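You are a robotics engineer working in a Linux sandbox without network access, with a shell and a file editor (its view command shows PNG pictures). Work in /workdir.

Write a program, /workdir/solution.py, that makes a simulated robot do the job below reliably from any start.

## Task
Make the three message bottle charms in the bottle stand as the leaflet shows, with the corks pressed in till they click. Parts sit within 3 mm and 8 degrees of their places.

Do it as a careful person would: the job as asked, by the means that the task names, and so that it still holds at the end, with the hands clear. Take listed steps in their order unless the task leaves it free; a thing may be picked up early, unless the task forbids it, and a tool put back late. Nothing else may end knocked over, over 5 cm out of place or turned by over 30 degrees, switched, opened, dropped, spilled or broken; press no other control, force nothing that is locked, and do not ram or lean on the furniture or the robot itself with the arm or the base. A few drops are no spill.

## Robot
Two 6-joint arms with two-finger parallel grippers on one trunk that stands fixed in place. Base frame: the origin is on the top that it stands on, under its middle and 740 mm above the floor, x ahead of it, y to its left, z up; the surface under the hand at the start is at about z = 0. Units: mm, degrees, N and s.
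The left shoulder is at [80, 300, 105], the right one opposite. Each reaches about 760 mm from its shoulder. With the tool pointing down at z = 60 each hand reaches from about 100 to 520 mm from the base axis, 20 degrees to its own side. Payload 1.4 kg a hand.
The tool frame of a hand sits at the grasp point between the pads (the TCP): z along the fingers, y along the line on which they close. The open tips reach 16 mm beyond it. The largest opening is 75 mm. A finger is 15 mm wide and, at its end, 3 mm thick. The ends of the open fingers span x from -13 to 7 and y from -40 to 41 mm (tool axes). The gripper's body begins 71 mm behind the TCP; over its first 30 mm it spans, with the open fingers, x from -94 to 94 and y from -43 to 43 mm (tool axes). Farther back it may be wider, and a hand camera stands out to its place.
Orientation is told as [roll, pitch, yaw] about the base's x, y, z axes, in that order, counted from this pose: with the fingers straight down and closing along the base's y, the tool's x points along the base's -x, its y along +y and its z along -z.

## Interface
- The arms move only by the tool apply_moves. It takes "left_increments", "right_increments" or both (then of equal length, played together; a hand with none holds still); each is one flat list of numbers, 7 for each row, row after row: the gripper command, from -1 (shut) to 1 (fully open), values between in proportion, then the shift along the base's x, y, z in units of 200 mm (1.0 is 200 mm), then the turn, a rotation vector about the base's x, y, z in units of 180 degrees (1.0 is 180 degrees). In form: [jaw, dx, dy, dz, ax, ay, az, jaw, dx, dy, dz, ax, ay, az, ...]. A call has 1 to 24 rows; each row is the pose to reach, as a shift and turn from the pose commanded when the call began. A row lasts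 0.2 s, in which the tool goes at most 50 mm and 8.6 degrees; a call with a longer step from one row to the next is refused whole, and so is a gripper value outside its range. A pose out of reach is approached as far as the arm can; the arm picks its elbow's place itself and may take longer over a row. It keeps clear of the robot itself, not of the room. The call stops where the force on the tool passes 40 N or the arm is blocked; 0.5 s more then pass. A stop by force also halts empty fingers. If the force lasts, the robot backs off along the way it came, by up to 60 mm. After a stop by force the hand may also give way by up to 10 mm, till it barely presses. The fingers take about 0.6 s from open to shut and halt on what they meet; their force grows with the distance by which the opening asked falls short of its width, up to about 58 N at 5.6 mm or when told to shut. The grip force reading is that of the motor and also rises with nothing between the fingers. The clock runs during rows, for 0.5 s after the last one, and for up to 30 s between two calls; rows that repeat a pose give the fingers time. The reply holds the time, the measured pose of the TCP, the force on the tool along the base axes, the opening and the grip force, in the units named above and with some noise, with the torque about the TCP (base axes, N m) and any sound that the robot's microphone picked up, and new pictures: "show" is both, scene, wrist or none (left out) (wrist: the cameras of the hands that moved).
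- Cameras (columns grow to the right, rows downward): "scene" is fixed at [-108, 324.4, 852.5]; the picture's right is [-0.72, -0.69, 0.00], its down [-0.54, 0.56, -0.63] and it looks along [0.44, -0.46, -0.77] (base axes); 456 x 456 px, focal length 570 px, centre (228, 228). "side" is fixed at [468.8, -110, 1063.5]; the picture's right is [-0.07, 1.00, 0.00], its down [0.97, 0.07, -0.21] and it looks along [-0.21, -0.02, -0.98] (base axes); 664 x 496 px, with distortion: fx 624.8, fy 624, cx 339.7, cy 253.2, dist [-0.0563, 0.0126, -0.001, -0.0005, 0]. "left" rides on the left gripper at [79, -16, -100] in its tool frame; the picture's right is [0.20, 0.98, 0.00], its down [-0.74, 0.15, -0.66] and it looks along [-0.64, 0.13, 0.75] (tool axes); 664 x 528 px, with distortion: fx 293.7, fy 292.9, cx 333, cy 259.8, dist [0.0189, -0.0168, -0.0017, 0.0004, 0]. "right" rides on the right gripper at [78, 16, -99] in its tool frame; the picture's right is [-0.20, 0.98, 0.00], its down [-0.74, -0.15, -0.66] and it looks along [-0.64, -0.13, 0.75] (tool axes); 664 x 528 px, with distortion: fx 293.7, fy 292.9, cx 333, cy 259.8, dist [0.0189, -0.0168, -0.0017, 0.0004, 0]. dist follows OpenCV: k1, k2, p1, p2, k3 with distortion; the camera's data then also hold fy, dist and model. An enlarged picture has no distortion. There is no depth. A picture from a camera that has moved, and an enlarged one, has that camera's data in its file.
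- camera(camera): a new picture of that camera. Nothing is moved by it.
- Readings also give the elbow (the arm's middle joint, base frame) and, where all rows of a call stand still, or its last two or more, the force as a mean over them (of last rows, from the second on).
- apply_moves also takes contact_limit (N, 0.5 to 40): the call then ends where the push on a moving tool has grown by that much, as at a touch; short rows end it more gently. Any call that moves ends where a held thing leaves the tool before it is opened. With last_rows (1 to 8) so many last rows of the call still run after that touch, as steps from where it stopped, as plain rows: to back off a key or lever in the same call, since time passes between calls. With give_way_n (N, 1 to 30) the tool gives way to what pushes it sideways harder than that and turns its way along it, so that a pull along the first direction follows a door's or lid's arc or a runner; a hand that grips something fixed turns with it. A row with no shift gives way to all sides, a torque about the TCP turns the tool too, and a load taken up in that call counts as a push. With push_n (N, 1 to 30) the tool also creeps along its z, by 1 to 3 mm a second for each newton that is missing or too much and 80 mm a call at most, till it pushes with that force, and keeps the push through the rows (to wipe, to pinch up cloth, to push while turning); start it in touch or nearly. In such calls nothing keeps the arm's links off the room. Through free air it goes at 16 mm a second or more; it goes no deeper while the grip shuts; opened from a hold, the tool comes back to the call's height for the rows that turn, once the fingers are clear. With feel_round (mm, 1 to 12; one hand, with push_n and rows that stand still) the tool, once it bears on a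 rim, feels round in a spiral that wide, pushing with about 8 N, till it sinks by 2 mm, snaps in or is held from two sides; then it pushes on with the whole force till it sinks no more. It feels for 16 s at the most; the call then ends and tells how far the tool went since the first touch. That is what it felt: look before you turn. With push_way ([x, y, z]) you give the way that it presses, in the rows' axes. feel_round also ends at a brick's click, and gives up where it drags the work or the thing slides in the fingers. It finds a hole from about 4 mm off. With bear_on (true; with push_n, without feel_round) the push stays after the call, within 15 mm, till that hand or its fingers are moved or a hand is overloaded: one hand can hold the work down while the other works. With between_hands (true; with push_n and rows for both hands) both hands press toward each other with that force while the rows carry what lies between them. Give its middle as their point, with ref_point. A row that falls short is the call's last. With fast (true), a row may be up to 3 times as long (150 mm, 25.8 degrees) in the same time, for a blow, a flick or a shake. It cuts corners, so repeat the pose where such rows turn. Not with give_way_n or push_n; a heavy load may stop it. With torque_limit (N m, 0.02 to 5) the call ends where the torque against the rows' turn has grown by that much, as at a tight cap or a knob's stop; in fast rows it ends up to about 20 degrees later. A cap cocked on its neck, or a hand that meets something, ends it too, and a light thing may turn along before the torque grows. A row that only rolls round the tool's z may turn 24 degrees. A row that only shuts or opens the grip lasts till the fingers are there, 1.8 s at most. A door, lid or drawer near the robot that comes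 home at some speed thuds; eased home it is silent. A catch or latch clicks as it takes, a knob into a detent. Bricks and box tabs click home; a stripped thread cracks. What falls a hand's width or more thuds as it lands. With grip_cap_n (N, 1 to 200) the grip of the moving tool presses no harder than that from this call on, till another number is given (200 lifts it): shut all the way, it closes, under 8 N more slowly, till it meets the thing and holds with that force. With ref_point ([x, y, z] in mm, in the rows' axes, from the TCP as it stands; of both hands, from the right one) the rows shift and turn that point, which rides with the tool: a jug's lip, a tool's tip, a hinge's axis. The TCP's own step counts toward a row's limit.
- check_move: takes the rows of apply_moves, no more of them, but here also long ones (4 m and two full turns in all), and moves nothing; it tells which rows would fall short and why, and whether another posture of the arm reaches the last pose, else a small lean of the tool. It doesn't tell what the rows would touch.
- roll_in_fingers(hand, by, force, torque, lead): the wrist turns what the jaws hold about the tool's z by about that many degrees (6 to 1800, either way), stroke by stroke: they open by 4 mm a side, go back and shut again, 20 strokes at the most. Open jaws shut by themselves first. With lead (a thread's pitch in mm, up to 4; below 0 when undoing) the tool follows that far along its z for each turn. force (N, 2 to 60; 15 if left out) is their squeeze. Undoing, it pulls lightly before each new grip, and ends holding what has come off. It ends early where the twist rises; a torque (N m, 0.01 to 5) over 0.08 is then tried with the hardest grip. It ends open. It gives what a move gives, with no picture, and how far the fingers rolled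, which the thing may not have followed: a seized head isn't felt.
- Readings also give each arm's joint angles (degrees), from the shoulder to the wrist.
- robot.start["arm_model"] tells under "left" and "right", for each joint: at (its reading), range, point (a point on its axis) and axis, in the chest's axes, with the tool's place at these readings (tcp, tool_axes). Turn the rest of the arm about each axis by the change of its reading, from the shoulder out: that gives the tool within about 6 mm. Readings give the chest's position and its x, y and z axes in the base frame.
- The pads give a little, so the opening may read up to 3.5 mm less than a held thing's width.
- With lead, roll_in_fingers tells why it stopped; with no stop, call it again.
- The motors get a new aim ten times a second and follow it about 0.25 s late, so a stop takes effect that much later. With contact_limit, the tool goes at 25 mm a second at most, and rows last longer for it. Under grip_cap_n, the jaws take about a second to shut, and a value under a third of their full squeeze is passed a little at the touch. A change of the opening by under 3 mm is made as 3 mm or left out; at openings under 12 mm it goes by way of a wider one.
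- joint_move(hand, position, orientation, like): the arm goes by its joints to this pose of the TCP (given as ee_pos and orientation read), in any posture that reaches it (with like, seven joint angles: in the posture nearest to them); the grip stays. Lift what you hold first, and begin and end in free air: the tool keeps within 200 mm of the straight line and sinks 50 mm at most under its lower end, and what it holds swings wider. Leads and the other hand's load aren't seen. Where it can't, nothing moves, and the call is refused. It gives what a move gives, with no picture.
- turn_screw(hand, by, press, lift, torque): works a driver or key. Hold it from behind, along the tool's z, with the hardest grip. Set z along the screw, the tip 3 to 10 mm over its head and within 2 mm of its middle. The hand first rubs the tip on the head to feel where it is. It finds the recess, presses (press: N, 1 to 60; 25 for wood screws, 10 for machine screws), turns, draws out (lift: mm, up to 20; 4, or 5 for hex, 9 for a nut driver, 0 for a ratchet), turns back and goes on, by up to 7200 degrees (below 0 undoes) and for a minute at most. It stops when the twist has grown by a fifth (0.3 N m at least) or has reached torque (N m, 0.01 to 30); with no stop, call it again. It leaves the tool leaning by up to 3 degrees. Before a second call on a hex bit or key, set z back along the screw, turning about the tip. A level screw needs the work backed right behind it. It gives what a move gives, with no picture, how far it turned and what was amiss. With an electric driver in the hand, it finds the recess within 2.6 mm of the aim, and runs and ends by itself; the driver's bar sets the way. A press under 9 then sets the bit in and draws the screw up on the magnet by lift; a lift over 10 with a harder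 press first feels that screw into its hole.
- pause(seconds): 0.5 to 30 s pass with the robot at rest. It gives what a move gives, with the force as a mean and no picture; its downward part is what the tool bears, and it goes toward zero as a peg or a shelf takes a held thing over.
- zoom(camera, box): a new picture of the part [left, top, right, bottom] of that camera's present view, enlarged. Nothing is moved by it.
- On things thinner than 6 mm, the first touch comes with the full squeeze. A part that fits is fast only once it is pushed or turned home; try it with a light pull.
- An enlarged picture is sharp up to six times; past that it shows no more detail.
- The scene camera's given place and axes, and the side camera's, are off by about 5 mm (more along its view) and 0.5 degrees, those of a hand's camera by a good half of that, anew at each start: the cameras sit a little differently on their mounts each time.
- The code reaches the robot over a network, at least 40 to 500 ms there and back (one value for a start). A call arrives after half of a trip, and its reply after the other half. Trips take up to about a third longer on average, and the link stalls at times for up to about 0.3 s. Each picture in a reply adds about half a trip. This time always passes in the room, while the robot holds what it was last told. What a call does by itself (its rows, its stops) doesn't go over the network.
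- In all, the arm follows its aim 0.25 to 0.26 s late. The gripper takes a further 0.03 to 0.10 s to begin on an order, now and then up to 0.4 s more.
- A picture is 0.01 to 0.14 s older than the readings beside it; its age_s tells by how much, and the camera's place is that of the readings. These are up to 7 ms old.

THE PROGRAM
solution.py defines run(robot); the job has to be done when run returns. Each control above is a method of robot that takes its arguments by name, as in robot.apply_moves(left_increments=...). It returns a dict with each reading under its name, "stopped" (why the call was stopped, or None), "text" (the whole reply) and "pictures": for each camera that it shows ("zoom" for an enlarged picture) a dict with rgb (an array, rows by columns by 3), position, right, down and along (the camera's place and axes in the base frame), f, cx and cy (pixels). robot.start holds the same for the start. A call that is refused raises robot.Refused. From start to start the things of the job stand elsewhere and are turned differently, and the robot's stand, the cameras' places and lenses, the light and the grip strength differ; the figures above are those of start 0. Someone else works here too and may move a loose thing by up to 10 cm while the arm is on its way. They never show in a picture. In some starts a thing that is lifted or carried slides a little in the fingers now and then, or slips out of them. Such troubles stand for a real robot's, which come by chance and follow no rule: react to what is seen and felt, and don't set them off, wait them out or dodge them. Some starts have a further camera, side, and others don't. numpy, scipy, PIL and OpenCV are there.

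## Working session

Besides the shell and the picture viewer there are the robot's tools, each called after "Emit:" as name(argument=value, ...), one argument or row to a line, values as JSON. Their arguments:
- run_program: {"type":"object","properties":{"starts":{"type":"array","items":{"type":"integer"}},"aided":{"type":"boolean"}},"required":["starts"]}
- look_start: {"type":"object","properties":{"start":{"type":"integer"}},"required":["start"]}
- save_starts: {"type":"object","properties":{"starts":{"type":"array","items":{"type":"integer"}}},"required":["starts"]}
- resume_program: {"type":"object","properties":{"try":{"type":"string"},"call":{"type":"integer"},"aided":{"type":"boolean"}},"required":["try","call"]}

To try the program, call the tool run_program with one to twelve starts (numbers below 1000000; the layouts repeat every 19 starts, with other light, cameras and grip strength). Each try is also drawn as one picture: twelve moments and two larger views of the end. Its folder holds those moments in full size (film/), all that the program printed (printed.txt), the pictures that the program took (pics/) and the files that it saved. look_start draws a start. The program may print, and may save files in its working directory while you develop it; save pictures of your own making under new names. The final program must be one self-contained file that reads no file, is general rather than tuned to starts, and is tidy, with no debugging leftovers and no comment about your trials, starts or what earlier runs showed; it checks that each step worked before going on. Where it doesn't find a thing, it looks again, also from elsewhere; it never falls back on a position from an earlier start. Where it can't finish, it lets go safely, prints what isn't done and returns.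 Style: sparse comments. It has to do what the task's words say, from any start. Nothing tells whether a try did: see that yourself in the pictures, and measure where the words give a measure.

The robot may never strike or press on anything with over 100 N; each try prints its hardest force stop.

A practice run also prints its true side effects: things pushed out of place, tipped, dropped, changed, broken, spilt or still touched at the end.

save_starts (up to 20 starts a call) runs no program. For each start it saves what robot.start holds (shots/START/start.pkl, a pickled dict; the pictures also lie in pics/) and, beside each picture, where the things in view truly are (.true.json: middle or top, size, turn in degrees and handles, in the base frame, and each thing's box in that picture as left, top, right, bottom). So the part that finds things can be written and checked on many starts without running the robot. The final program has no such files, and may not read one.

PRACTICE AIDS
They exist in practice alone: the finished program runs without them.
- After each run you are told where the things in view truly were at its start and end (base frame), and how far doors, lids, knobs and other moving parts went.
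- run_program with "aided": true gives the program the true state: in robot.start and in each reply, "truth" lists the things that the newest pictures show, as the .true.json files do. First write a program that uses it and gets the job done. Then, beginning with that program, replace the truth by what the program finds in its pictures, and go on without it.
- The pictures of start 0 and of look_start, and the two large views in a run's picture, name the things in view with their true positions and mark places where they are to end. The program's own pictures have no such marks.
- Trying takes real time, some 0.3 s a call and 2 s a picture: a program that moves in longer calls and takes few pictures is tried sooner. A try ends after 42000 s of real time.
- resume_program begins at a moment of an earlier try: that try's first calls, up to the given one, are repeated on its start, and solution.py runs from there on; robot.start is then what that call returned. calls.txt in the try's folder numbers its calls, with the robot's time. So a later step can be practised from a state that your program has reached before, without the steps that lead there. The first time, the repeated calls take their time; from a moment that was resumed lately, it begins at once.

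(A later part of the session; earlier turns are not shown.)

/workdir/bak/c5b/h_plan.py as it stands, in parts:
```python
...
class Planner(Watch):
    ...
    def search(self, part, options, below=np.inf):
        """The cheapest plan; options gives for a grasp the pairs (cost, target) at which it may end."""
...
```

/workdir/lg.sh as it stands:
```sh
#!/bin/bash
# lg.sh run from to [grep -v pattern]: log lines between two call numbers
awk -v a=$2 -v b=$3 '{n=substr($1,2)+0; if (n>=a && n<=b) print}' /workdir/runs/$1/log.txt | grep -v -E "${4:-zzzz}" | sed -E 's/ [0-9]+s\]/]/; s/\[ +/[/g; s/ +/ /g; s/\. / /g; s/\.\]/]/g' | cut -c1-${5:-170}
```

Emit:
run_program(
  starts=[76,77,78,79,80,81,82,83,84,85,86,87],
  aided=true,
)

```text
start 76: the program ran to its end; ended at 1165 s after 647 calls; force stops 0; side effects: none; picture: runs/029_start76/film.png
truly, at the start (base frame, mm): charm bottle middle [416.0, 93.0, 37.0], turned -47.0 degrees; pink glass pearl middle [470.0, -383.0, 15.0], turned 142.0 degrees; blue paper scroll middle [360.0, -462.0, 23.0], turned -90.0 degrees; charm bottle middle [331.0, 181.0, 37.0], turned -79.0 degrees; yellow glass pearl middle [403.0, -343.0, 15.0], turned 149.0 degrees; green paper scroll middle [477.0, -412.0, 23.0], turned -156.0 degrees; charm bottle middle [331.0, 110.0, 37.0], turned 0.0 degrees; teal glass pearl middle [389.0, -444.0, 15.0], turned -115.0 degrees; red paper scroll middle [373.0, -517.0, 23.0], turned -116.0 degrees; cork stopper middle [321.0, -46.0, 18.0], turned 30.0 degrees; cork stopper middle [391.0, -34.0, 18.0], turned 21.0 degrees; cork stopper middle [410.0, 163.0, 18.0], turned 0.0 degrees; floral fabric middle [387.0, 330.0, 24.0], its own corners [[320.0, 420.0,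 5.0], [261.0, 324.0, 0.0], [400.0, 241.0, 26.0], [510.0, 243.0, 1.0]], 23% lying open; black glass pearl middle [309.0, -438.0, 18.0], turned -90.0 degrees; scroll board middle [359.0, -462.0, 9.0], turned -90.0 degrees; purple paper scroll middle [419.0, -487.0, 23.0], turned -90.0 degrees
truly, at the end (base frame, mm): charm bottle middle [317.0, -196.0, 41.0], turned -70.0 degrees; pink glass pearl middle [317.0, -140.0, 22.0], turned -115.0 degrees; blue paper scroll middle [317.0, -141.0, 43.0], turned -26.0 degrees; charm bottle middle [317.0, -253.0, 41.0], turned -134.0 degrees; yellow glass pearl middle [316.0, -196.0, 22.0], turned -144.0 degrees; green paper scroll middle [318.0, -197.0, 43.0], turned -118.0 degrees; charm bottle middle [317.0, -141.0, 41.0], turned -23.0 degrees; teal glass pearl middle [316.0, -253.0, 22.0], turned -107.0 degrees; red paper scroll middle [318.0, -253.0, 43.0], turned -71.0 degrees; cork stopper middle [317.0, -141.0, 76.0], turned -92.0 degrees; cork stopper middle [317.0, -196.0, 76.0], turned -91.0 degrees; cork stopper middle [317.0, -253.0, 76.0], turned -91.0 degrees; floral fabric middle [387.0, 330.0, 24.0], its own corners [[320.0, 420.0, 5.0], [261.0, 324.0, 0.0], [400.0, 241.0, 26.0], [510.0, 243.0, 1.0]], 23% lying open; bottle stand middle [317.0, -197.0, 11.0], turned -90.0 degrees; black glass pearl middle [309.0, -438.0, 18.0], turned -90.0 degrees
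mode 1
T465 install cork 1 the cork does not show where it was

start 77: the program ran to its end; ended at 829 s after 592 calls; force stops 0; side effects: none; picture: runs/029_start77/film.png
truly, at the start (base frame, mm): charm bottle middle [451.0, -36.0, 37.0], turned 164.0 degrees; pink glass pearl middle [363.0, -413.0, 15.0], turned -123.0 degrees; blue paper scroll middle [459.0, -435.0, 23.0], turned 66.0 degrees; charm bottle middle [326.0, 144.0, 37.0], turned 7.0 degrees; yellow glass pearl middle [349.0, -319.0, 7.0], turned 35.0 degrees; green paper scroll middle [388.0, -456.0, 23.0], turned -97.0 degrees; charm bottle middle [341.0, 29.0, 37.0], turned 99.0 degrees; teal glass pearl middle [389.0, -365.0, 15.0], turned -63.0 degrees; red paper scroll middle [467.0, -375.0, 23.0], turned 155.0 degrees; cork stopper middle [476.0, 215.0, 10.0], turned -91.0 degrees; cork stopper middle [404.0, 143.0, 18.0], turned -83.0 degrees; cork stopper middle [378.0, 66.0, 18.0], turned -178.0 degrees; floral fabric middle [387.0, 330.0, 23.0], its own corners [[320.0, 420.0, 5.0], [261.0, 324.0, 0.0], [400.0, 241.0, 26.0], [513.0, 247.0, 2.0]], 23% lying open; bottle stand middle [317.0, -197.0, 11.0], turned -90.0 degrees; black glass pearl middle [307.0, -427.0, 18.0], turned -90.0 degrees; scroll board middle [357.0, -452.0, 9.0], turned -90.0 degrees
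truly, at the end (base frame, mm): charm bottle middle [317.0, -141.0, 41.0], turned 165.0 degrees; pink glass pearl middle [317.0, -140.0, 22.0], turned -64.0 degrees; blue paper scroll middle [317.0, -139.0, 43.0], turned 120.0 degrees; charm bottle middle [317.0, -253.0, 41.0], turned -41.0 degrees; yellow glass pearl middle [317.0, -196.0, 22.0], turned 148.0 degrees; green paper scroll middle [318.0, -198.0, 43.0], turned -32.0 degrees; charm bottle middle [317.0, -197.0, 41.0], turned 68.0 degrees; teal glass pearl middle [316.0, -252.0, 22.0], turned -49.0 degrees; red paper scroll middle [318.0, -252.0, 43.0], turned -177.0 degrees; cork stopper middle [317.0, -253.0, 76.0], turned -89.0 degrees; cork stopper middle [317.0, -197.0, 76.0], turned 86.0 degrees; cork stopper middle [317.0, -141.0, 76.0], turned -89.0 degrees; black glass pearl middle [307.0, -427.0, 18.0], turned -90.0 degrees; bottle stand middle [317.0, -197.0, 11.0], turned -90.0 degrees; floral fabric middle [387.0, 330.0, 23.0], its own corners [[320.0, 420.0, 5.0], [261.0, 324.0, 0.0], [400.0, 241.0, 26.0], [513.0, 247.0, 2.0]], 23% lying open; scroll board middle [357.0, -452.0, 9.0], turned -90.0 degrees
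mode 1
fabric 4 True

start 78: the program ran to its end; ended at 940 s after 627 calls; force stops 0; side effects: none; picture: runs/029_start78/film.png
truly, at the start (base frame, mm): charm bottle middle [326.0, 74.0, 37.0], turned -165.0 degrees; pink glass pearl middle [342.0, -504.0, 15.0], turned -151.0 degrees; blue paper scroll middle [372.0, -457.0, 23.0], turned -111.0 degrees; charm bottle middle [395.0, 163.0, 37.0], turned 124.0 degrees; yellow glass pearl middle [449.0, -421.0, 15.0], turned 20.0 degrees; green paper scroll middle [463.0, -318.0, 15.0], turned 128.0 degrees; charm bottle middle [344.0, -77.0, 29.0], turned -30.0 degrees; teal glass pearl middle [441.0, -563.0, 15.0], turned -48.0 degrees; red paper scroll middle [459.0, -378.0, 23.0], turned 135.0 degrees; cork stopper middle [442.0, 5.0, 18.0], turned -48.0 degrees; cork stopper middle [527.0, 93.0, 10.0], turned 157.0 degrees; cork stopper middle [316.0, 160.0, 18.0], turned -78.0 degrees; floral fabric middle [387.0, 330.0, 24.0], its own corners [[320.0, 420.0, 5.0], [261.0, 324.0, 0.0], [400.0, 241.0, 26.0], [510.0, 243.0, 1.0]], 23% lying open; black glass pearl middle [303.0, -430.0, 18.0], turned -89.0 degrees; scroll board middle [353.0, -455.0, 9.0], turned -89.0 degrees; purple paper scroll middle [413.0, -479.0, 23.0], turned -89.0 degrees
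truly, at the end (base frame, mm): charm bottle middle [318.0, -196.0, 41.0], turned 166.0 degrees; pink glass pearl middle [318.0, -140.0, 22.0], turned -97.0 degrees; blue paper scroll middle [316.0, -140.0, 43.0], turned -44.0 degrees; charm bottle middle [317.0, -252.0, 41.0], turned 82.0 degrees; yellow glass pearl middle [318.0, -195.0, 22.0], turned 18.0 degrees; green paper scroll middle [318.0, -197.0, 43.0], turned 147.0 degrees; charm bottle middle [317.0, -140.0, 41.0], turned -34.0 degrees; teal glass pearl middle [318.0, -251.0, 22.0], turned -1.0 degrees; red paper scroll middle [317.0, -254.0, 43.0], turned 159.0 degrees; cork stopper middle [317.0, -140.0, 76.0], turned -88.0 degrees; cork stopper middle [317.0, -252.0, 76.0], turned 90.0 degrees; cork stopper middle [318.0, -196.0, 76.0], turned 87.0 degrees; black glass pearl middle [303.0, -430.0, 18.0], turned -89.0 degrees; bottle stand middle [317.0, -197.0, 11.0], turned -90.0 degrees; floral fabric middle [387.0, 330.0, 24.0], its own corners [[320.0, 420.0, 5.0], [261.0, 324.0, 0.0], [400.0, 241.0, 26.0], [510.0, 243.0, 1.0]], 23% lying open
mode 0
fabric 24 True
fabric 27 True

start 79: the program ran to its end; ended at 1034 s after 617 calls; force stops 0; side effects: none; picture: runs/029_start79/film.png
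truly, at the start (base frame, mm): charm bottle middle [406.0, 96.0, 37.0], turned 16.0 degrees; pink glass pearl middle [311.0, -494.0, 15.0], turned 169.0 degrees; blue paper scroll middle [334.0, -604.0, 23.0], turned -9.0 degrees; charm bottle middle [303.0, -101.0, 37.0], turned 3.0 degrees; yellow glass pearl middle [417.0, -532.0, 15.0], turned -23.0 degrees; green paper scroll middle [409.0, -405.0, 23.0], turned -129.0 degrees; charm bottle middle [375.0, 143.0, 29.0], turned 99.0 degrees; teal glass pearl middle [293.0, -405.0, 15.0], turned 140.0 degrees; red paper scroll middle [400.0, -469.0, 23.0], turned -69.0 degrees; cork stopper middle [252.0, -97.0, 18.0], turned 3.0 degrees; cork stopper middle [454.0, 86.0, 10.0], turned 45.0 degrees; cork stopper middle [323.0, 118.0, 18.0], turned -52.0 degrees; floral fabric middle [337.0, 280.0, 24.0], its own corners [[270.0, 370.0, 5.0], [211.0, 274.0, 0.0], [350.0, 191.0, 26.0], [460.0, 193.0, 1.0]], 23% lying open; bottle charm leaflet middle [578.0, -278.0, 133.0], turned -91.0 degrees; bottle stand middle [267.0, -247.0, 11.0], turned -90.0 degrees; purple paper scroll middle [373.0, -537.0, 23.0], turned -82.0 degrees
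truly, at the end (base frame, mm): charm bottle middle [267.0, -247.0, 41.0], turned -82.0 degrees; pink glass pearl middle [268.0, -192.0, 22.0], turned -108.0 degrees; blue paper scroll middle [267.0, -190.0, 43.0], turned 92.0 degrees; charm bottle middle [267.0, -191.0, 41.0], turned 12.0 degrees; green paper scroll middle [268.0, -246.0, 43.0], turned -131.0 degrees; charm bottle middle [267.0, -303.0, 41.0], turned 91.0 degrees; teal glass pearl middle [268.0, -302.0, 22.0], turned -127.0 degrees; red paper scroll middle [267.0, -303.0, 43.0], turned 28.0 degrees; cork stopper middle [267.0, -191.0, 76.0], turned -90.0 degrees; cork stopper middle [267.0, -303.0, 76.0], turned -90.0 degrees; cork stopper middle [267.0, -247.0, 76.0], turned 91.0 degrees; floral fabric middle [337.0, 280.0, 24.0], its own corners [[270.0, 370.0, 5.0], [211.0, 274.0, 0.0], [350.0, 191.0, 26.0], [460.0, 193.0, 1.0]], 23% lying open; bottle stand middle [267.0, -247.0, 11.0], turned -90.0 degrees
mode 2
fabric 22 True
fabric 26 True

start 80: the program ran to its end; ended at 881 s after 611 calls; force stops 0; side effects: none; picture: runs/029_start80/film.png
truly, at the start (base frame, mm): charm bottle middle [366.0, 124.0, 37.0], turned -101.0 degrees; pink glass pearl middle [349.0, -505.0, 15.0], turned -120.0 degrees; blue paper scroll middle [340.0, -400.0, 23.0], turned 4.0 degrees; charm bottle middle [313.0, 160.0, 37.0], turned 76.0 degrees; yellow glass pearl middle [450.0, -580.0, 15.0], turned -68.0 degrees; green paper scroll middle [323.0, -571.0, 23.0], turned 61.0 degrees; charm bottle middle [294.0, -38.0, 37.0], turned 78.0 degrees; teal glass pearl middle [467.0, -378.0, 15.0], turned 174.0 degrees; red paper scroll middle [361.0, -360.0, 23.0], turned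 -134.0 degrees; cork stopper middle [347.0, 32.0, 18.0], turned -150.0 degrees; cork stopper middle [470.0, 86.0, 18.0], turned -86.0 degrees; cork stopper middle [475.0, -8.0, 18.0], turned -70.0 degrees; floral fabric middle [387.0, 330.0, 24.0], its own corners [[320.0, 420.0, 5.0], [261.0, 324.0, 0.0], [400.0, 241.0, 26.0], [510.0, 243.0, 1.0]], 23% lying open; bottle stand middle [317.0, -197.0, 11.0], turned -90.0 degrees; black glass pearl middle [310.0, -445.0, 18.0], turned -99.0 degrees; scroll board middle [356.0, -477.0, 9.0], turned -99.0 degrees
truly, at the end (base frame, mm): charm bottle middle [317.0, -197.0, 41.0], turned -135.0 degrees; pink glass pearl middle [317.0, -140.0, 22.0], turned -44.0 degrees; blue paper scroll middle [318.0, -140.0, 43.0], turned 61.0 degrees; charm bottle middle [317.0, -253.0, 41.0], turned 53.0 degrees; yellow glass pearl middle [318.0, -196.0, 22.0], turned -118.0 degrees; green paper scroll middle [317.0, -197.0, 43.0], turned 128.0 degrees; charm bottle middle [317.0, -141.0, 41.0], turned -26.0 degrees; teal glass pearl middle [318.0, -252.0, 22.0], turned 129.0 degrees; red paper scroll middle [316.0, -253.0, 43.0], turned -107.0 degrees; cork stopper middle [317.0, -141.0, 76.0], turned -89.0 degrees; cork stopper middle [317.0, -253.0, 76.0], turned -92.0 degrees; cork stopper middle [317.0, -197.0, 76.0], turned -92.0 degrees; floral fabric middle [387.0, 330.0, 24.0], its own corners [[320.0, 420.0, 5.0], [261.0, 324.0, 0.0], [400.0, 241.0, 26.0], [510.0, 243.0, 1.0]], 23% lying open; bottle stand middle [317.0, -197.0, 11.0], turned -90.0 degrees; black glass pearl middle [310.0, -445.0, 18.0], turned -99.0 degrees
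mode 1
T544 install cork 2 the cork sits badly in the fingers

start 81: the program ran to its end; ended at 890 s after 661 calls; force stops 0; side effects: none; picture: runs/029_start81/film.png
truly, at the start (base frame, mm): charm bottle middle [240.0, -113.0, 37.0], turned 86.0 degrees; pink glass pearl middle [395.0, -498.0, 15.0], turned 166.0 degrees; blue paper scroll middle [377.0, -558.0, 23.0], turned -45.0 degrees; charm bottle middle [396.0, 0.0, 10.0], turned 86.0 degrees; yellow glass pearl middle [325.0, -677.0, 15.0], turned 142.0 degrees; green paper scroll middle [247.0, -417.0, 15.0], turned 69.0 degrees; charm bottle middle [349.0, -51.0, 37.0], turned 87.0 degrees; teal glass pearl middle [390.0, -663.0, 15.0], turned 27.0 degrees; red paper scroll middle [393.0, -615.0, 23.0], turned 12.0 degrees; cork stopper middle [239.0, 119.0, 10.0], turned -96.0 degrees; cork stopper middle [268.0, -153.0, 18.0], turned 166.0 degrees; cork stopper middle [335.0, 2.0, 18.0], turned -62.0 degrees; black glass pearl middle [222.0, -535.0, 18.0], turned -90.0 degrees; scroll board middle [272.0, -560.0, 9.0], turned -90.0 degrees; floral fabric middle [287.0, 230.0, 24.0], its own corners [[220.0, 320.0, 5.0], [161.0, 224.0, 0.0], [300.0, 141.0, 26.0], [410.0, 143.0, 1.0]], 23% lying open; purple paper scroll middle [332.0, -584.0, 23.0], turned -90.0 degrees
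truly, at the end (base frame, mm): charm bottle middle [217.0, -241.0, 41.0], turned 68.0 degrees; pink glass pearl middle [216.0, -242.0, 22.0], turned -125.0 degrees; blue paper scroll middle [217.0, -241.0, 43.0], turned 17.0 degrees; charm bottle middle [217.0, -353.0, 41.0], turned -177.0 degrees; yellow glass pearl middle [218.0, -298.0, 22.0], turned 179.0 degrees; green paper scroll middle [216.0, -297.0, 43.0], turned 66.0 degrees; charm bottle middle [217.0, -297.0, 41.0], turned -19.0 degrees; teal glass pearl middle [217.0, -353.0, 22.0], turned -121.0 degrees; red paper scroll middle [216.0, -353.0, 43.0], turned 93.0 degrees; cork stopper middle [217.0, -353.0, 76.0], turned -90.0 degrees; cork stopper middle [217.0, -241.0, 76.0], turned -91.0 degrees; cork stopper middle [217.0, -297.0, 76.0], turned -89.0 degrees; floral fabric middle [287.0, 230.0, 24.0], its own corners [[220.0, 320.0, 5.0], [161.0, 224.0, 0.0], [300.0, 141.0, 26.0], [410.0, 143.0, 1.0]], 23% lying open; bottle stand middle [217.0, -297.0, 11.0], turned -90.0 degrees; bottle charm leaflet middle [522.0, -180.0, 133.0], turned -91.0 degrees
mode 2
fabric 36 True

start 82: the program ran to its end; ended at 882 s after 603 calls; force stops 0; side effects: none; picture: runs/029_start82/film.png
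truly, at the start (base frame, mm): charm bottle middle [387.0, 68.0, 37.0], turned 126.0 degrees; pink glass pearl middle [372.0, -318.0, 7.0], turned 53.0 degrees; blue paper scroll middle [264.0, -578.0, 23.0], turned -159.0 degrees; charm bottle middle [231.0, -76.0, 37.0], turned 50.0 degrees; yellow glass pearl middle [363.0, -383.0, 15.0], turned -80.0 degrees; green paper scroll middle [346.0, -479.0, 23.0], turned -160.0 degrees; charm bottle middle [265.0, -27.0, 37.0], turned -180.0 degrees; teal glass pearl middle [224.0, -361.0, 15.0], turned -153.0 degrees; red paper scroll middle [242.0, -501.0, 23.0], turned -178.0 degrees; cork stopper middle [302.0, 146.0, 18.0], turned -93.0 degrees; cork stopper middle [350.0, 202.0, 10.0], turned 87.0 degrees; cork stopper middle [257.0, 140.0, 18.0], turned -161.0 degrees; bottle charm leaflet middle [528.0, -257.0, 133.0], turned -91.0 degrees; floral fabric middle [287.0, 330.0, 24.0], its own corners [[220.0, 420.0, 5.0], [161.0, 324.0, 0.0], [300.0, 241.0, 26.0], [410.0, 243.0, 1.0]], 23% lying open; purple paper scroll middle [317.0, -492.0, 23.0], turned -91.0 degrees; bottle stand middle [217.0, -197.0, 11.0], turned -90.0 degrees
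truly, at the end (base frame, mm): charm bottle middle [217.0, -253.0, 41.0], turned 59.0 degrees; pink glass pearl middle [217.0, -140.0, 22.0], turned 52.0 degrees; blue paper scroll middle [216.0, -141.0, 43.0], turned -60.0 degrees; charm bottle middle [217.0, -141.0, 41.0], turned 48.0 degrees; yellow glass pearl middle [217.0, -196.0, 22.0], turned -28.0 degrees; green paper scroll middle [217.0, -197.0, 43.0], turned -92.0 degrees; charm bottle middle [217.0, -196.0, 41.0], turned 143.0 degrees; teal glass pearl middle [217.0, -254.0, 22.0], turned -154.0 degrees; red paper scroll middle [218.0, -252.0, 43.0], turned -130.0 degrees; cork stopper middle [217.0, -196.0, 76.0], turned -88.0 degrees; cork stopper middle [217.0, -253.0, 76.0], turned 89.0 degrees; cork stopper middle [217.0, -141.0, 76.0], turned -91.0 degrees; floral fabric middle [287.0, 330.0, 24.0], its own corners [[220.0, 420.0, 5.0], [161.0, 324.0, 0.0], [300.0, 241.0, 26.0], [410.0, 243.0, 1.0]], 23% lying open; bottle stand middle [217.0, -197.0, 11.0], turned -90.0 degrees; black glass pearl middle [208.0, -439.0, 18.0], turned -91.0 degrees; bottle charm leaflet middle [528.0, -257.0, 133.0], turned -91.0 degrees
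mode 1
fabric 32 True
fabric 22 True

start 83: the program ran to its end; ended at 885 s after 617 calls; force stops 0; side effects: none; picture: runs/029_start83/film.png
truly, at the start (base frame, mm): charm bottle middle [382.0, 68.0, 37.0], turned 52.0 degrees; pink glass pearl middle [448.0, -476.0, 15.0], turned 162.0 degrees; blue paper scroll middle [447.0, -569.0, 23.0], turned 73.0 degrees; charm bottle middle [348.0, 167.0, 37.0], turned 72.0 degrees; yellow glass pearl middle [355.0, -550.0, 15.0], turned -16.0 degrees; green paper scroll middle [351.0, -379.0, 23.0], turned 158.0 degrees; charm bottle middle [405.0, 175.0, 37.0], turned 161.0 degrees; teal glass pearl middle [450.0, -422.0, 15.0], turned 24.0 degrees; red paper scroll middle [302.0, -540.0, 23.0], turned 156.0 degrees; cork stopper middle [472.0, -11.0, 18.0], turned -131.0 degrees; cork stopper middle [468.0, 203.0, 14.0], turned 66.0 degrees; cork stopper middle [482.0, 84.0, 18.0], turned -129.0 degrees; floral fabric middle [387.0, 330.0, 24.0], its own corners [[320.0, 420.0, 5.0], [261.0, 324.0, 0.0], [400.0, 241.0, 26.0], [510.0, 243.0, 1.0]], 23% lying open; black glass pearl middle [313.0, -425.0, 18.0], turned -93.0 degrees; scroll board middle [361.0, -453.0, 9.0], turned -93.0 degrees; purple paper scroll middle [419.0, -481.0, 23.0], turned -93.0 degrees
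truly, at the end (base frame, mm): charm bottle middle [317.0, -141.0, 41.0], turned 40.0 degrees; pink glass pearl middle [317.0, -141.0, 22.0], turned -159.0 degrees; blue paper scroll middle [318.0, -142.0, 43.0], turned 149.0 degrees; charm bottle middle [317.0, -197.0, 41.0], turned 33.0 degrees; yellow glass pearl middle [316.0, -198.0, 22.0], turned 44.0 degrees; green paper scroll middle [318.0, -197.0, 43.0], turned -171.0 degrees; charm bottle middle [317.0, -253.0, 41.0], turned 111.0 degrees; teal glass pearl middle [318.0, -253.0, 22.0], turned 41.0 degrees; red paper scroll middle [316.0, -253.0, 43.0], turned -100.0 degrees; cork stopper middle [317.0, -197.0, 76.0], turned 89.0 degrees; cork stopper middle [317.0, -141.0, 76.0], turned 90.0 degrees; cork stopper middle [317.0, -253.0, 76.0], turned -89.0 degrees; bottle stand middle [317.0, -197.0, 11.0], turned -90.0 degrees; floral fabric middle [387.0, 330.0, 24.0], its own corners [[320.0, 420.0, 5.0], [261.0, 324.0, 0.0], [400.0, 241.0, 26.0], [510.0, 243.0, 1.0]], 23% lying open
mode 1
fabric 32 True
fabric 21 True

start 84: the program ran to its end; ended at 1031 s after 612 calls; force stops 0; side effects: none; picture: runs/029_start84/film.png
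truly, at the start (base frame, mm): charm bottle middle [368.0, 173.0, 37.0], turned 60.0 degrees; pink glass pearl middle [464.0, -457.0, 15.0], turned -78.0 degrees; blue paper scroll middle [450.0, -416.0, 23.0], turned -54.0 degrees; charm bottle middle [532.0, 105.0, 10.0], turned 84.0 degrees; yellow glass pearl middle [442.0, -319.0, 7.0], turned -149.0 degrees; green paper scroll middle [499.0, -581.0, 15.0], turned -15.0 degrees; charm bottle middle [353.0, 33.0, 37.0], turned 103.0 degrees; teal glass pearl middle [486.0, -370.0, 15.0], turned -55.0 degrees; red paper scroll middle [446.0, -362.0, 23.0], turned 32.0 degrees; cork stopper middle [370.0, -37.0, 18.0], turned 35.0 degrees; cork stopper middle [478.0, 21.0, 18.0], turned 164.0 degrees; cork stopper middle [316.0, -43.0, 18.0], turned -93.0 degrees; floral fabric middle [387.0, 330.0, 24.0], its own corners [[320.0, 420.0, 5.0], [261.0, 324.0, 0.0], [400.0, 241.0, 26.0], [510.0, 243.0, 1.0]], 23% lying open; bottle stand middle [317.0, -197.0, 11.0], turned -90.0 degrees; black glass pearl middle [307.0, -427.0, 18.0], turned -90.0 degrees; scroll board middle [357.0, -452.0, 9.0], turned -90.0 degrees
truly, at the end (base frame, mm): charm bottle middle [317.0, -197.0, 41.0], turned 25.0 degrees; pink glass pearl middle [318.0, -141.0, 22.0], turned 76.0 degrees; blue paper scroll middle [316.0, -141.0, 43.0], turned -1.0 degrees; charm bottle middle [317.0, -253.0, 41.0], turned -179.0 degrees; yellow glass pearl middle [318.0, -196.0, 22.0], turned 148.0 degrees; green paper scroll middle [318.0, -197.0, 43.0], turned 34.0 degrees; charm bottle middle [317.0, -141.0, 41.0], turned 94.0 degrees; teal glass pearl middle [317.0, -252.0, 22.0], turned 71.0 degrees; red paper scroll middle [317.0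, -254.0, 43.0], turned 53.0 degrees; cork stopper middle [317.0, -197.0, 76.0], turned 93.0 degrees; cork stopper middle [317.0, -253.0, 76.0], turned -92.0 degrees; cork stopper middle [317.0, -141.0, 76.0], turned -90.0 degrees; floral fabric middle [387.0, 330.0, 24.0], its own corners [[320.0, 420.0, 5.0], [261.0, 324.0, 0.0], [400.0, 241.0, 26.0], [510.0, 243.0, 1.0]], 23% lying open; black glass pearl middle [307.0, -427.0, 18.0], turned -90.0 degrees; bottle stand middle [317.0, -197.0, 11.0], turned -90.0 degrees
mode 1

start 85: the program ran to its end; ended at 877 s after 591 calls; force stops 0; side effects: none; picture: runs/029_start85/film.png
truly, at the start (base frame, mm): charm bottle middle [317.0, -175.0, 29.0], turned -131.0 degrees; pink glass pearl middle [376.0, -594.0, 15.0], turned 17.0 degrees; blue paper scroll middle [388.0, -671.0, 23.0], turned 153.0 degrees; charm bottle middle [375.0, -175.0, 29.0], turned 145.0 degrees; yellow glass pearl middle [312.0, -672.0, 15.0], turned 18.0 degrees; green paper scroll middle [271.0, -663.0, 23.0], turned 152.0 degrees; charm bottle middle [246.0, 91.0, 37.0], turned 58.0 degrees; teal glass pearl middle [297.0, -615.0, 15.0], turned -122.0 degrees; red paper scroll middle [295.0, -461.0, 23.0], turned 12.0 degrees; cork stopper middle [345.0, 12.0, 18.0], turned -64.0 degrees; cork stopper middle [341.0, -59.0, 18.0], turned 138.0 degrees; cork stopper middle [238.0, 37.0, 18.0], turned 96.0 degrees; bottle charm leaflet middle [527.0, -297.0, 133.0], turned -90.0 degrees; floral fabric middle [287.0, 230.0, 24.0], its own corners [[220.0, 320.0, 5.0], [161.0, 224.0, 0.0], [300.0, 141.0, 26.0], [410.0, 143.0, 1.0]], 23% lying open; bottle stand middle [217.0, -297.0, 11.0], turned -90.0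 degrees; scroll board middle [274.0, -557.0, 9.0], turned -90.0 degrees
truly, at the end (base frame, mm): charm bottle middle [217.0, -241.0, 41.0], turned -144.0 degrees; pink glass pearl middle [217.0, -239.0, 22.0], turned -5.0 degrees; blue paper scroll middle [217.0, -241.0, 43.0], turned -165.0 degrees; charm bottle middle [217.0, -297.0, 41.0], turned 117.0 degrees; yellow glass pearl middle [218.0, -297.0, 22.0], turned -35.0 degrees; green paper scroll middle [216.0, -298.0, 43.0], turned -174.0 degrees; charm bottle middle [217.0, -353.0, 41.0], turned -61.0 degrees; teal glass pearl middle [217.0, -354.0, 22.0], turned -140.0 degrees; red paper scroll middle [216.0, -353.0, 43.0], turned 26.0 degrees; cork stopper middle [217.0, -353.0, 76.0], turned 90.0 degrees; cork stopper middle [217.0, -241.0, 76.0], turned 92.0 degrees; cork stopper middle [217.0, -297.0, 76.0], turned -92.0 degrees; floral fabric middle [287.0, 230.0, 24.0], its own corners [[220.0, 320.0, 5.0], [161.0, 224.0, 0.0], [300.0, 141.0, 26.0], [410.0, 143.0, 1.0]], 23% lying open; bottle stand middle [217.0, -297.0, 11.0], turned -90.0 degrees; bottle charm leaflet middle [527.0, -297.0, 133.0], turned -90.0 degrees
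mode 0

start 86: the program ran to its end; ended at 1062 s after 673 calls; force stops 0; side effects: none; picture: runs/029_start86/film.png
truly, at the start (base frame, mm): charm bottle middle [454.0, -75.0, 22.0], turned 78.0 degrees; pink glass pearl middle [399.0, -593.0, 15.0], turned 53.0 degrees; blue paper scroll middle [316.0, -445.0, 23.0], turned -24.0 degrees; charm bottle middle [471.0, -46.0, 10.0], turned 79.0 degrees; yellow glass pearl middle [316.0, -485.0, 15.0], turned 151.0 degrees; green paper scroll middle [447.0, -674.0, 15.0], turned 30.0 degrees; charm bottle middle [321.0, 33.0, 37.0], turned 167.0 degrees; teal glass pearl middle [268.0, -447.0, 15.0], turned -84.0 degrees; red paper scroll middle [309.0, -569.0, 23.0], turned 143.0 degrees; cork stopper middle [465.0, -197.0, 10.0], turned 137.0 degrees; cork stopper middle [419.0, -13.0, 18.0], turned -53.0 degrees; cork stopper middle [263.0, -139.0, 18.0], turned 26.0 degrees; black glass pearl middle [257.0, -527.0, 18.0], turned -90.0 degrees; floral fabric middle [337.0, 230.0, 24.0], its own corners [[270.0, 320.0, 5.0], [211.0, 224.0, 0.0], [350.0, 141.0, 26.0], [460.0, 143.0, 1.0]], 23% lying open; scroll board middle [307.0, -552.0, 9.0], turned -90.0 degrees; purple paper scroll middle [367.0, -577.0, 23.0], turned -90.0 degrees
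truly, at the end (base frame, mm): charm bottle middle [267.0, -297.0, 41.0], turned -9.0 degrees; pink glass pearl middle [267.0, -241.0, 22.0], turned 69.0 degrees; blue paper scroll middle [266.0, -240.0, 43.0], turned 22.0 degrees; charm bottle middle [267.0, -353.0, 41.0], turned 30.0 degrees; yellow glass pearl middle [268.0, -297.0, 22.0], turned -172.0 degrees; green paper scroll middle [266.0, -297.0, 43.0], turned 60.0 degrees; charm bottle middle [267.0, -241.0, 41.0], turned 127.0 degrees; teal glass pearl middle [268.0, -353.0, 22.0], turned -78.0 degrees; red paper scroll middle [266.0, -352.0, 43.0], turned 174.0 degrees; cork stopper middle [267.0, -297.0, 76.0], turned 88.0 degrees; cork stopper middle [267.0, -353.0, 76.0], turned -88.0 degrees; cork stopper middle [267.0, -241.0, 76.0], turned -92.0 degrees; bottle stand middle [267.0, -297.0, 11.0], turned -90.0 degrees; floral fabric middle [337.0, 230.0, 24.0], its own corners [[270.0, 320.0, 5.0], [211.0, 224.0, 0.0], [350.0, 141.0, 26.0], [460.0, 143.0, 1.0]], 23% lying open; bottle charm leaflet middle [575.0, -283.0, 133.0], turned -89.0 degrees
mode 0
T162 install bottle 1 the bottle sits badly in the fingers

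start 87: the program ran to its end; ended at 798 s after 560 calls; force stops 0; side effects: none; picture: runs/029_start87/film.png
truly, at the start (base frame, mm): charm bottle middle [296.0, -5.0, 37.0], turned 36.0 degrees; pink glass pearl middle [444.0, -646.0, 7.0], turned 110.0 degrees; blue paper scroll middle [410.0, -665.0, 23.0], turned -50.0 degrees; charm bottle middle [306.0, 77.0, 37.0], turned 47.0 degrees; yellow glass pearl middle [305.0, -559.0, 15.0], turned 144.0 degrees; green paper scroll middle [450.0, -518.0, 15.0], turned 24.0 degrees; charm bottle middle [383.0, 91.0, 29.0], turned 73.0 degrees; teal glass pearl middle [338.0, -583.0, 15.0], turned -23.0 degrees; red paper scroll middle [383.0, -434.0, 23.0], turned -78.0 degrees; cork stopper middle [368.0, -151.0, 18.0], turned -15.0 degrees; cork stopper middle [458.0, -146.0, 11.0], turned -27.0 degrees; cork stopper middle [255.0, -143.0, 18.0], turned 89.0 degrees; floral fabric middle [337.0, 230.0, 24.0], its own corners [[270.0, 320.0, 5.0], [211.0, 224.0, 0.0], [350.0, 141.0, 26.0], [460.0, 143.0, 1.0]], 23% lying open; black glass pearl middle [257.0, -527.0, 18.0], turned -90.0 degrees; scroll board middle [307.0, -552.0, 9.0], turned -90.0 degrees; purple paper scroll middle [367.0, -577.0, 23.0], turned -90.0 degrees
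truly, at the end (base frame, mm): charm bottle middle [267.0, -242.0, 41.0], turned -2.0 degrees; pink glass pearl middle [267.0, -243.0, 22.0], turned 124.0 degrees; blue paper scroll middle [267.0, -241.0, 43.0], turned 14.0 degrees; charm bottle middle [267.0, -297.0, 41.0], turned -18.0 degrees; yellow glass pearl middle [266.0, -297.0, 22.0], turned -171.0 degrees; green paper scroll middle [268.0, -298.0, 43.0], turned 70.0 degrees; charm bottle middle [267.0, -354.0, 41.0], turned 33.0 degrees; teal glass pearl middle [266.0, -354.0, 22.0], turned -38.0 degrees; red paper scroll middle [268.0, -353.0, 43.0], turned -74.0 degrees; cork stopper middle [267.0, -297.0, 76.0], turned 92.0 degrees; cork stopper middle [267.0, -354.0, 76.0], turned -93.0 degrees; cork stopper middle [267.0, -242.0, 76.0], turned -93.0 degrees; bottle stand middle [267.0, -297.0, 11.0], turned -90.0 degrees; floral fabric middle [337.0, 230.0, 24.0], its own corners [[270.0, 320.0, 5.0], [211.0, 224.0, 0.0], [350.0, 141.0, 26.0], [460.0, 143.0, 1.0]], 23% lying open
mode 0
fabric 28 True
```

```bash
cd /workdir; cat > wig.py <<'E'
import re,glob,sys
for f in sorted(sum([glob.glob(f'runs/{r}_*/log.txt') for r in sys.argv[1:]],[])):
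    L=open(f).read().split('\n'); kind=''
    for i,l in enumerate(L):
        m=re.search(r'BEGIN install (\w+)',l)
        if m: kind=m[1]
        if 'WIGGLE' in l:
            g=lambda s: re.sub(r' +',' ',' '.join(re.findall(r'\[([^\]]*)\]',s)[1:3]))
            print(f[5:16],l.split()[0],kind,g(L[i-1]),'->',g(l),'| next',g(L[i+1]))
E
python3 wig.py 029; grep -h -c "TROUBLE" runs/029_*/log.txt | tr '\n' ' '; grep -E "push|eased|TEXT|BEGIN install cork" runs/029_start77/log.txt | cut -c1-110 | head -40
```

```text
029_start76 [86 bottle -0.37 -0.54 2.79 3.2 1.3 1.4 ->  0.27 0.68 -0.49 -0.2 -0.8 0.  | next 0.5 0.79 1.62 -0.9 -0.3 0.2
029_start76 [124 bottle 1.12 0.4 5.47 0.9 -0.8 6.1 -> 0.65 0.39 5.15 -1. -0.9 4.3 | next -0.02 0.55 -3.12 0.1 -0.4 -0.8
029_start76 [134 bottle 1.68 0.59 6.76 0.1 -0.6 5.7 -> 3.05 0.9 6.67 -1.6 -1.7 4.1 | next  0.28 0.02 -1.87 -0.5 0.9 -0.7
029_start76 [174 bottle 0.54 0.36 3.34 0.7 -1.6 3.9 ->  0.36 0.1 -2.65 -0.5 -0.5 -0.5 | next 0.93 0.16 0.14 -0.1 -0.9 2.1
029_start77 [116 bottle  0.12 -0.39 3.3 0.4 0.1 2.4 ->  0.47 -0.17 0.53 -1.1 0. -0.6 | next  0.42 -0.14 1.6 0.2 0.2 1.2
029_start78 [89 bottle -0.02 -0.44 2.89 0.1 0.6 1.  ->  0.41 -0.83 -0.6 0.8 0.7 -1.3 | next  0.35 -0.49 1.4 -0.5 0. 0.1
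029_start78 [124 bottle -0.07 0.33 6.36 -0.3 0.1 5.2 -> -0.77 0.68 6.17 -2.4 -2.7 2.6 | next -1.97 0.45 -1.46 -0.1 -0.7 -1.7
029_start78 [136 bottle -0.61 -0.34 7.67 0.2 0.9 5.5 -> -1.36 -0.57 -0.92 -0.3 -0.1 0.8 | next -1.36 -0.76 1.98 1.4 -0.3 1.8
029_start80 [121 bottle -0. -0.15 3.45 0.7 0. 3.  -> -0.28 -0.35 -1.37 -0.3 0. -0.4 | next -0.18 0.37 0.59 0.2 0. 1.1
029_start80 [156 bottle 1.45 0.52 6.03 -1.2 0.3 5.6 ->  0.36 0.15 -0.48 1.2 -1. 0.  | next 0.46 0.72 1.09 -0.4 -0.5 2. 
029_start83 [157 bottle  1.34 -0.33 3.38 -0.6 0.3 1.7 ->  1.34 -0.09 -1.43 0.2 0.3 0.5 | next 1.17 0.34 1. 0.1 -0.3 0.6
029_start84 [85 bottle -0.11 0.36 4.26 0.6 0.1 1.2 -> 0.52 0.02 1.86 -0.6 -0.3 0.1 | next 0.13 0.5 2.66 -0.1 -0.3 0.1
029_start84 [121 bottle 0.97 0.92 4.83 -0.1 -0.7 3.6 ->  0.48 -0. 1.54 0.1 -0.3 -0.1 | next 0.78 0.39 2.35 0.1 -0.9 1.3
029_start85 [157 bottle  0.77 -0.11 2.74 0.9 -0.2 3.  ->  0.59 0.4 -0.13 0.2 -0.3 0.9 | next  0.61 0.7 -0.04 0.3 -0.7 0.7
029_start86 [221 bottle  0.78 -0.46 4.85 -1.7 2.4 5.4 ->  0.26 -0.33 -1.12 0. -0.9 -1.6 | next  0.57 -0.17 0.6 0.3 -0.2 0.9
1 0 0 0 1 0 0 0 0 0 1 0 [327 611s] BEGIN install cork 0 clock 449.8
[401 745s]   push 5 F [1.6 0.5 6. ] z 88.8 
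[402 746s]   eased F [1.1 1.1 3.5] z 89.1
[412 758s]   push 12 F [ 2.9  1.  10. ] z 98.5 
[413 762s] TEXT heard: snap
[413 762s]   push 20 F [ 1.6  0.1 18. ] z 96.1 snapped
[414 764s]   eased F [-1.3 -1.1  8.8] z 97.4
[418 771s] BEGIN install cork 1 clock 580.8
[471 867s]   push 5 F [2.2 0.8 5.9] z 88.5 
[472 869s]   eased F [1.8 0.5 3.2] z 88.7
[482 881s]   push 12 F [ 2.4  0.9 10.9] z 98.8 
[483 885s]   push 20 F [ 1.2  0.7 18.5] z 96.9 
[484 889s] TEXT heard: snap
[484 889s]   push 26 F [-0.8 -0.  24.5] z 95.3 snapped
[485 892s]   eased F [-3.7 -1.1  9.3] z 97.3
[489 900s] BEGIN install cork 2 clock 684.8
[564 1063s]   push 5 F [2.4 0.2 6.6] z 90.2 
[565 1066s]   eased F [0.2 0.1 2.9] z 90.6
[575 1080s]   push 12 F [ 2.2 -0.2 10.2] z 98.8 
[576 1085s]   push 20 F [ 1.3 -0.6 19. ] z 97.4 
[577 1089s] TEXT heard: snap
[577 1089s]   push 26 F [-0.  -1.1 24.7] z 95.2 snapped
[578 1093s]   eased F [-3.7 -1.4  9.2] z 97.2
```

```bash
cd /workdir && n=$(grep -m1 "BEGIN align" runs/029_start81/log.txt | sed -E 's/^\[([0-9]+).*/\1/'); ./lg.sh 029_start81 $n 999 'look|seated|line' 150 | head -60; echo; ./lg.sh 029_start76 455 475 'xxx' 170
```

```text
[606] PEER 2 v205 slant 1 ['bottle', 'pearl', 'scroll']
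[606] follow f117 cork [206 -354.6 76.3] [-0 0 1] err [0.3 0.2 0.3] tilt 0/0
[606] BEGIN align 0 clock 821.6
[609] PEER 0 v207 slant 0 ['bottle', 'cork', 'pearl', 'scroll']
[609] follow f118 cork [206.3 -242.9 76.5] [-0 0 1] err [-0.5 -0 0.5] tilt 0/0
[609] eyelet -107.6 0.87
[610] jaw 34 {} 35.1 0.1
[613] follow f119 cork [206.5 -243.1 76.3] [-0 0.01 1 ] err [-0.2 -0.2 0.3] tilt 0/0
[618] jaw 0 {'grip_cap_n': 25} 18.4 26.3
[620] jaw 34 {} 34.3 0.0
[624] PEER 0 v211 slant 1 ['bottle', 'cork', 'pearl', 'scroll']
[624] follow f120 cork [206.3 -243.2 76.4] [-0 0 1] err [-0.3 -0.3 0.4] tilt 0/0
[624] eyelet -91.5 0.89
[624] BEGIN align 1 clock 843.2
[627] PEER 1 v213 slant 0 ['bottle', 'cork', 'pearl', 'scroll']
[627] follow f121 cork [206.2 -299.8 76.6] [-0 -0 1] err [0.2 -0.8 0.6] tilt 0/0
[627] eyelet -59.4 0.88
[628] jaw 34 {} 34.3 0.0
[631] follow f122 cork [206.4 -299.1 76.3] [-0 0 1] err [0.4 -0.1 0.3] tilt 0/0
[636] jaw 0 {'grip_cap_n': 25} 18.4 25.7
[638] jaw 34 {} 34.3 0.2
[642] PEER 1 v217 slant 0 ['bottle', 'cork', 'pearl', 'scroll']
[642] follow f123 cork [205.8 -299.4 76.6] [-0 0.01 1 ] err [-0.2 -0.4 0.6] tilt 1/0
[642] eyelet -89.8 0.88
[642] BEGIN align 2 clock 864.5
[645] PEER 2 v219 slant 0 ['bottle', 'cork', 'pearl', 'scroll']
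[645] follow f124 cork [205.7 -354.6 76.5] [0 0 1] err [0.4 0.5 0.5] tilt 0/0
[645] eyelet 21.8 0.89
[646] jaw 34 {} 34.3 0.1
[649] follow f125 cork [205.6 -354.6 76.1] [-0 0.01 1 ] err [0.5 0.5 0.1] tilt 0/0
[654] jaw 0 {'grip_cap_n': 25} 18.4 25.6
[656] jaw 34 {} 34.3 0.1
[660] PEER 2 v223 slant 0 ['bottle', 'cork', 'pearl', 'scroll']
[660] follow f126 cork [205.4 -354.9 76.3] [-0 0 1] err [0.3 0.2 0.3] tilt 0/0
[660] eyelet 89.2 0.89
[661] END

[455] line left left [-0.13 0.14 0.51] 0.30 F [-0.4 -0.5 1 ] w 18.5
[456] jaw 35.5 {} 35.6 0.1
[458] look v163 left [-80 17 20 62 -37 72] ['bo', 'st'] inno [0.92 0.19]
[459] follow f95 cork [246 44.7 32.8] [-0 -0.01 1 ] err [0.4 -0.2 0.8] tilt 1/0
[459] seated [246 44.7 32 ] err [0.4 -0.2 0 ] tilt 0/0
[459] PLAN cork [246 45 32] [-0 -0 1] right home cost 11 at [0 -0 13.5] lean -0 open 33.5 fab 197 0s
[462] jaw 33.5 {} 34.1 0.0
[464] look v165 right [55 29 -14 72 -2 67] ['bo', 'st'] inno [1.06 0.08]
[465] NOFOLLOW f96 cork [246 44.7 32 ] [-0 -0 1] err [-2.5 -66.2 0 ] tilt 0/0
[465] TROUBLE install cork 1 the cork does not show where it was
[465] BEGIN install cork 2 clock 825.4
[468] look v167 left [-13 13 4 57 5 -29] ['bo'] inno [0.54 0.12]
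[469] seen f97 cork [402.7 165 18.1] [-0.04 1 0.04] q1.04 c0.84 m0.065 k1.0 err [0.3 0.9 0.1] tilt 88/90
[469] seated [402.6 165.1 18.2] err [0.2 1 0.2] tilt 90/90
[470] NOT f98 cork [426 211 12.1] [-0.92 -0.39 0 ] q0.11 c0.64 m0.008 k-1.3 err [23.6 46.8 -5.9] tilt 90/90
[470] PLAN cork [403 165 18] [-0.02 1 0 ] left relay cost 100 at [0 0 12] lean -76 open 33.5 fab 47 14s
[471] jaw 33.5 {} 32.5 0.1
[473] look v170 left [-21 22 -1 63 14 65] ['bo'] inno [0.74 0.15]
[474] follow f99 cork [402.7 165 18.4] [-0.01 1 0 ] err [0.3 0.9 0.4] tilt 90/90
[474] seated [402.7 164.9 18.2] err [0.3 0.8 0.2] tilt 90/90
[475] NOT f100 cork [272 91 22.7] [0.89 0.46 -0.01] q0.10 c0.49 m0.014 k-1.0 err [23.5 -19.8 -9.3] tilt 91/0
```

```bash
cd /workdir && ./lg.sh 029_start76 103 146 'look|seated' 150 | grep -v "line.* w 3"; echo; ./lg.sh 029_start80 528 548 'look|seated|line' 170; echo;  ./lg.sh 029_start86 125 168 'look|line' 170
```

```text
[108] jaw 0 {'grip_cap_n': 35} 19.2 32.9
[112] gauge f29 bottle [310 -197 83.5] [-0 0 1] q0.65 at [9 -0.4 23.3] ax [-0.49 0.01 -0.87] err [-0.8 0.3 0.5] tilt 0/0
[113] line right left [0.42 -1.04 1.55] 0.32 F [-0.5 0.1 1 ] w 19.2
[114] line right left [-0.09 -0.17 -0.41] 0.21 F [1.1 0.6 0.7] w 19.2
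[116] gauge f30 bottle [309.7 -195.9 61.8] [0 0 1] q0.63 at [8.9 -0.4 23.3] ax [-0.5 0 -0.87] err [-0.1 0.3 0.8] tilt 0/0
[117] line right left [-0.88 0.5 -0.32] 0.36 F [0.2 -0.7 0.8] w 19.2
[118] line right left [0.22 0.8 0.35] 0.15 F [-0.2 0 0.4] w 19.2
[119] line right left [-1.09 -0.39 -3.17] 0.54 F [-0.7 -0.2 -1.3] w 19.2
[120] line right left [-0.6 -0.29 0.03] 0.54 F [-2.5 -0.7 -0.7] w 19.2
[121] line right left [0.49 0.14 -0.51] 0.35 F [-0.6 -0.1 -0.9] w 19.2
[122] line right left [1.54 0.28 2.75] 0.20 F [0.1 -0.2 1.1] w 19.2
[123] line right left [1.12 0.4 5.47] 0.16 F [0.9 -0.8 6.1] w 19.0
[124] WIGGLE right left [0.65 0.39 5.15] F [-1 -0.9 4.3]
[125] line right left [-0.02 0.55 -3.12] 0.44 F [0.1 -0.4 -0.8] w 19.0
[126] line right left [0.42 0.82 2.02] 0.15 F [0.8 0.3 0.5] w 19.0
[128] gauge f31 bottle [309.9 -194.9 63.9] [0 0 1] q0.63 at [8.9 -0.4 23.5] ax [-0.5 0 -0.87] err [0.1 0.3 0.9] tilt 0/0
[129] line right left [-0.38 0.68 1.16] 0.20 F [1 2.2 2.5] w 19.0
[130] line right left [0.5 -0.48 1.08] 0.18 F [0.6 0.7 -0.2] w 19.0
[131] line right left [-0.61 -0.81 -2.86] 0.45 F [-1.3 -2.1 -1.6] w 19.0
[132] line right left [0 -0.31 0.15] 0.45 F [-0.2 -0.2 -0.4] w 19.0
[133] line right left [1.68 0.59 6.76] 0.16 F [0.1 -0.6 5.7] w 19.0
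[134] WIGGLE right left [3.05 0.9 6.67] F [-1.6 -1.7 4.1]
[135] line right left [0.28 0.02 -1.87] 0.55 F [-0.5 0.9 -0.7] w 19.0
[136] line right left [1.38 0.64 2.75] 0.22 F [1.9 -0.1 -2.1] w 19.0
[138] gauge f32 bottle [311 -195.4 64.6] [0.01 -0 1 ] q0.61 at [8.9 -0.3 23.5] ax [-0.5 0 -0.87] err [0.2 -0.2 0.6] tilt 0/0
[139] line right left [0.07 0.53 0.6 ] 0.42 F [1 -1.1 1 ] w 19.0
[140] line right left [0.03 -0.06 0.29] 0.31 F [-0.1 -0.3 0 ] w 19.0
[141] line right left [0.39 -0.88 1.5 ] 0.14 F [0.2 0.1 1.6] w 19.0
[142] line right left [0.44 -0.79 0.99] 0.15 F [0 0.3 0.8] w 19.0
[143] jaw 35.5 {} 35.1 0.0

[530] jaw 35.5 {} 35.5 0.1
[533] follow f112 cork [300.6 29.3 33.3] [-0 0 1] err [0.2 0.3 1.3] tilt 0/0
[533] PLAN cork [301 29 32] [0 0 1] right home cost 12 at [0 0 13.5] lean 0 open 33.5 fab 196 0s
[534] jaw 33.5 {} 32.4 0.1
[538] follow f113 cork [300.6 29.4 32.6] [0.01 -0 1 ] err [0.2 0.5 0.6] tilt 0/0
[543] jaw 0 {'grip_cap_n': 25} 18.4 21.9
[544] TROUBLE install cork 2 the cork sits badly in the fingers
[547] gauge f114 cork [232.1 -111.7 58.4] [-0 -0.01 1 ] q0.69 at [0.8 -0.2 9.6] ax [0 0 -1] err [-0.4 0.4 0.4] tilt 0/0

[125] seen f36 bottle [352 -269.5 15.4] [0.97 0.21 0.12] q0.46 c0.62 m0.010 k1.0 err [-4.8 -3.9 5.4] tilt 83/90
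[125] seated [353.5 -269.2 12.9] err [-3.2 -3.6 2.9] tilt 82/90
[125] PLAN bottle [354 -269 13] [0.97 0.2 0.15] right relay cost 64 at [18.4 0 16.6] lean 76 open 33.5 fab 325 7s
[126] jaw 33.5 {} 35.3 0.0
[129] follow f37 bottle [354.7 -266.5 12.9] [0.98 0.14 0.12] err [-2.1 -0.9 2.9] tilt 83/90
[129] seated [354.7 -266.5 12.9] err [-2.1 -0.9 2.9] tilt 83/90
[134] jaw 0 {'grip_cap_n': 35} 18.8 32.2
[136] command off [-1.6 -2.2 -3.5]
[138] gauge f38 bottle [351.9 -252 50.5] [0.37 0.92 0.12] q0.50 at [14.8 -1 18.7] ax [-0.94 0.01 -0.35] err [0.9 -0.5 -1.5] tilt 83/97
[141] gauge f39 bottle [347.5 -276.1 52.5] [0.37 0.93 -0.05] q0.54 at [14.8 -0.7 18.5] ax [-0.95 0.01 -0.3 ] err [-0.1 -0.7 -0.5] tilt 93/103
[146] jaw 35.5 {} 35.8 0.0
[149] follow f40 bottle [351.8 -278.1 9.9] [0.39 0.92 0.02] err [-0.8 0.3 -0.1] tilt 89/90
[149] seated [351.8 -278.1 10 ] err [-0.8 0.3 -0 ] tilt 90/90
[149] PLAN bottle [352 -278 10] [0.39 0.92 0 ] right home cost 54 at [-5.5 0 11.3] lean 56 open 33.5 fab 267 1s
[150] jaw 33.5 {} 32.8 0.0
[153] follow f41 bottle [351.9 -278.1 9 ] [0.4 0.92 0 ] err [-0.7 0.4 -1 ] tilt 90/90
[153] seated [351.8 -278.2 9.8] err [-0.8 0.3 -0.2] tilt 90/90
[158] jaw 0 {'grip_cap_n': 35} 19.3 33.7
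[162] gauge f42 bottle [255.9 -304.2 87.1] [-0.01 -0.01 1 ] q0.53 at [-5.8 -0.2 9.8] ax [-0.82 0 -0.57] err [0.9 0.7 0.1] tilt 1/0
[162] TROUBLE install bottle 1 the bottle sits badly in the fingers
[166] gauge f43 bottle [343.2 -91 90.5] [-0 -0.01 1 ] q0.45 at [-4.6 0.4 8.8] ax [-0.82 -0.01 -0.57] err [-1.6 0.5 -0.5] tilt 1/1
```

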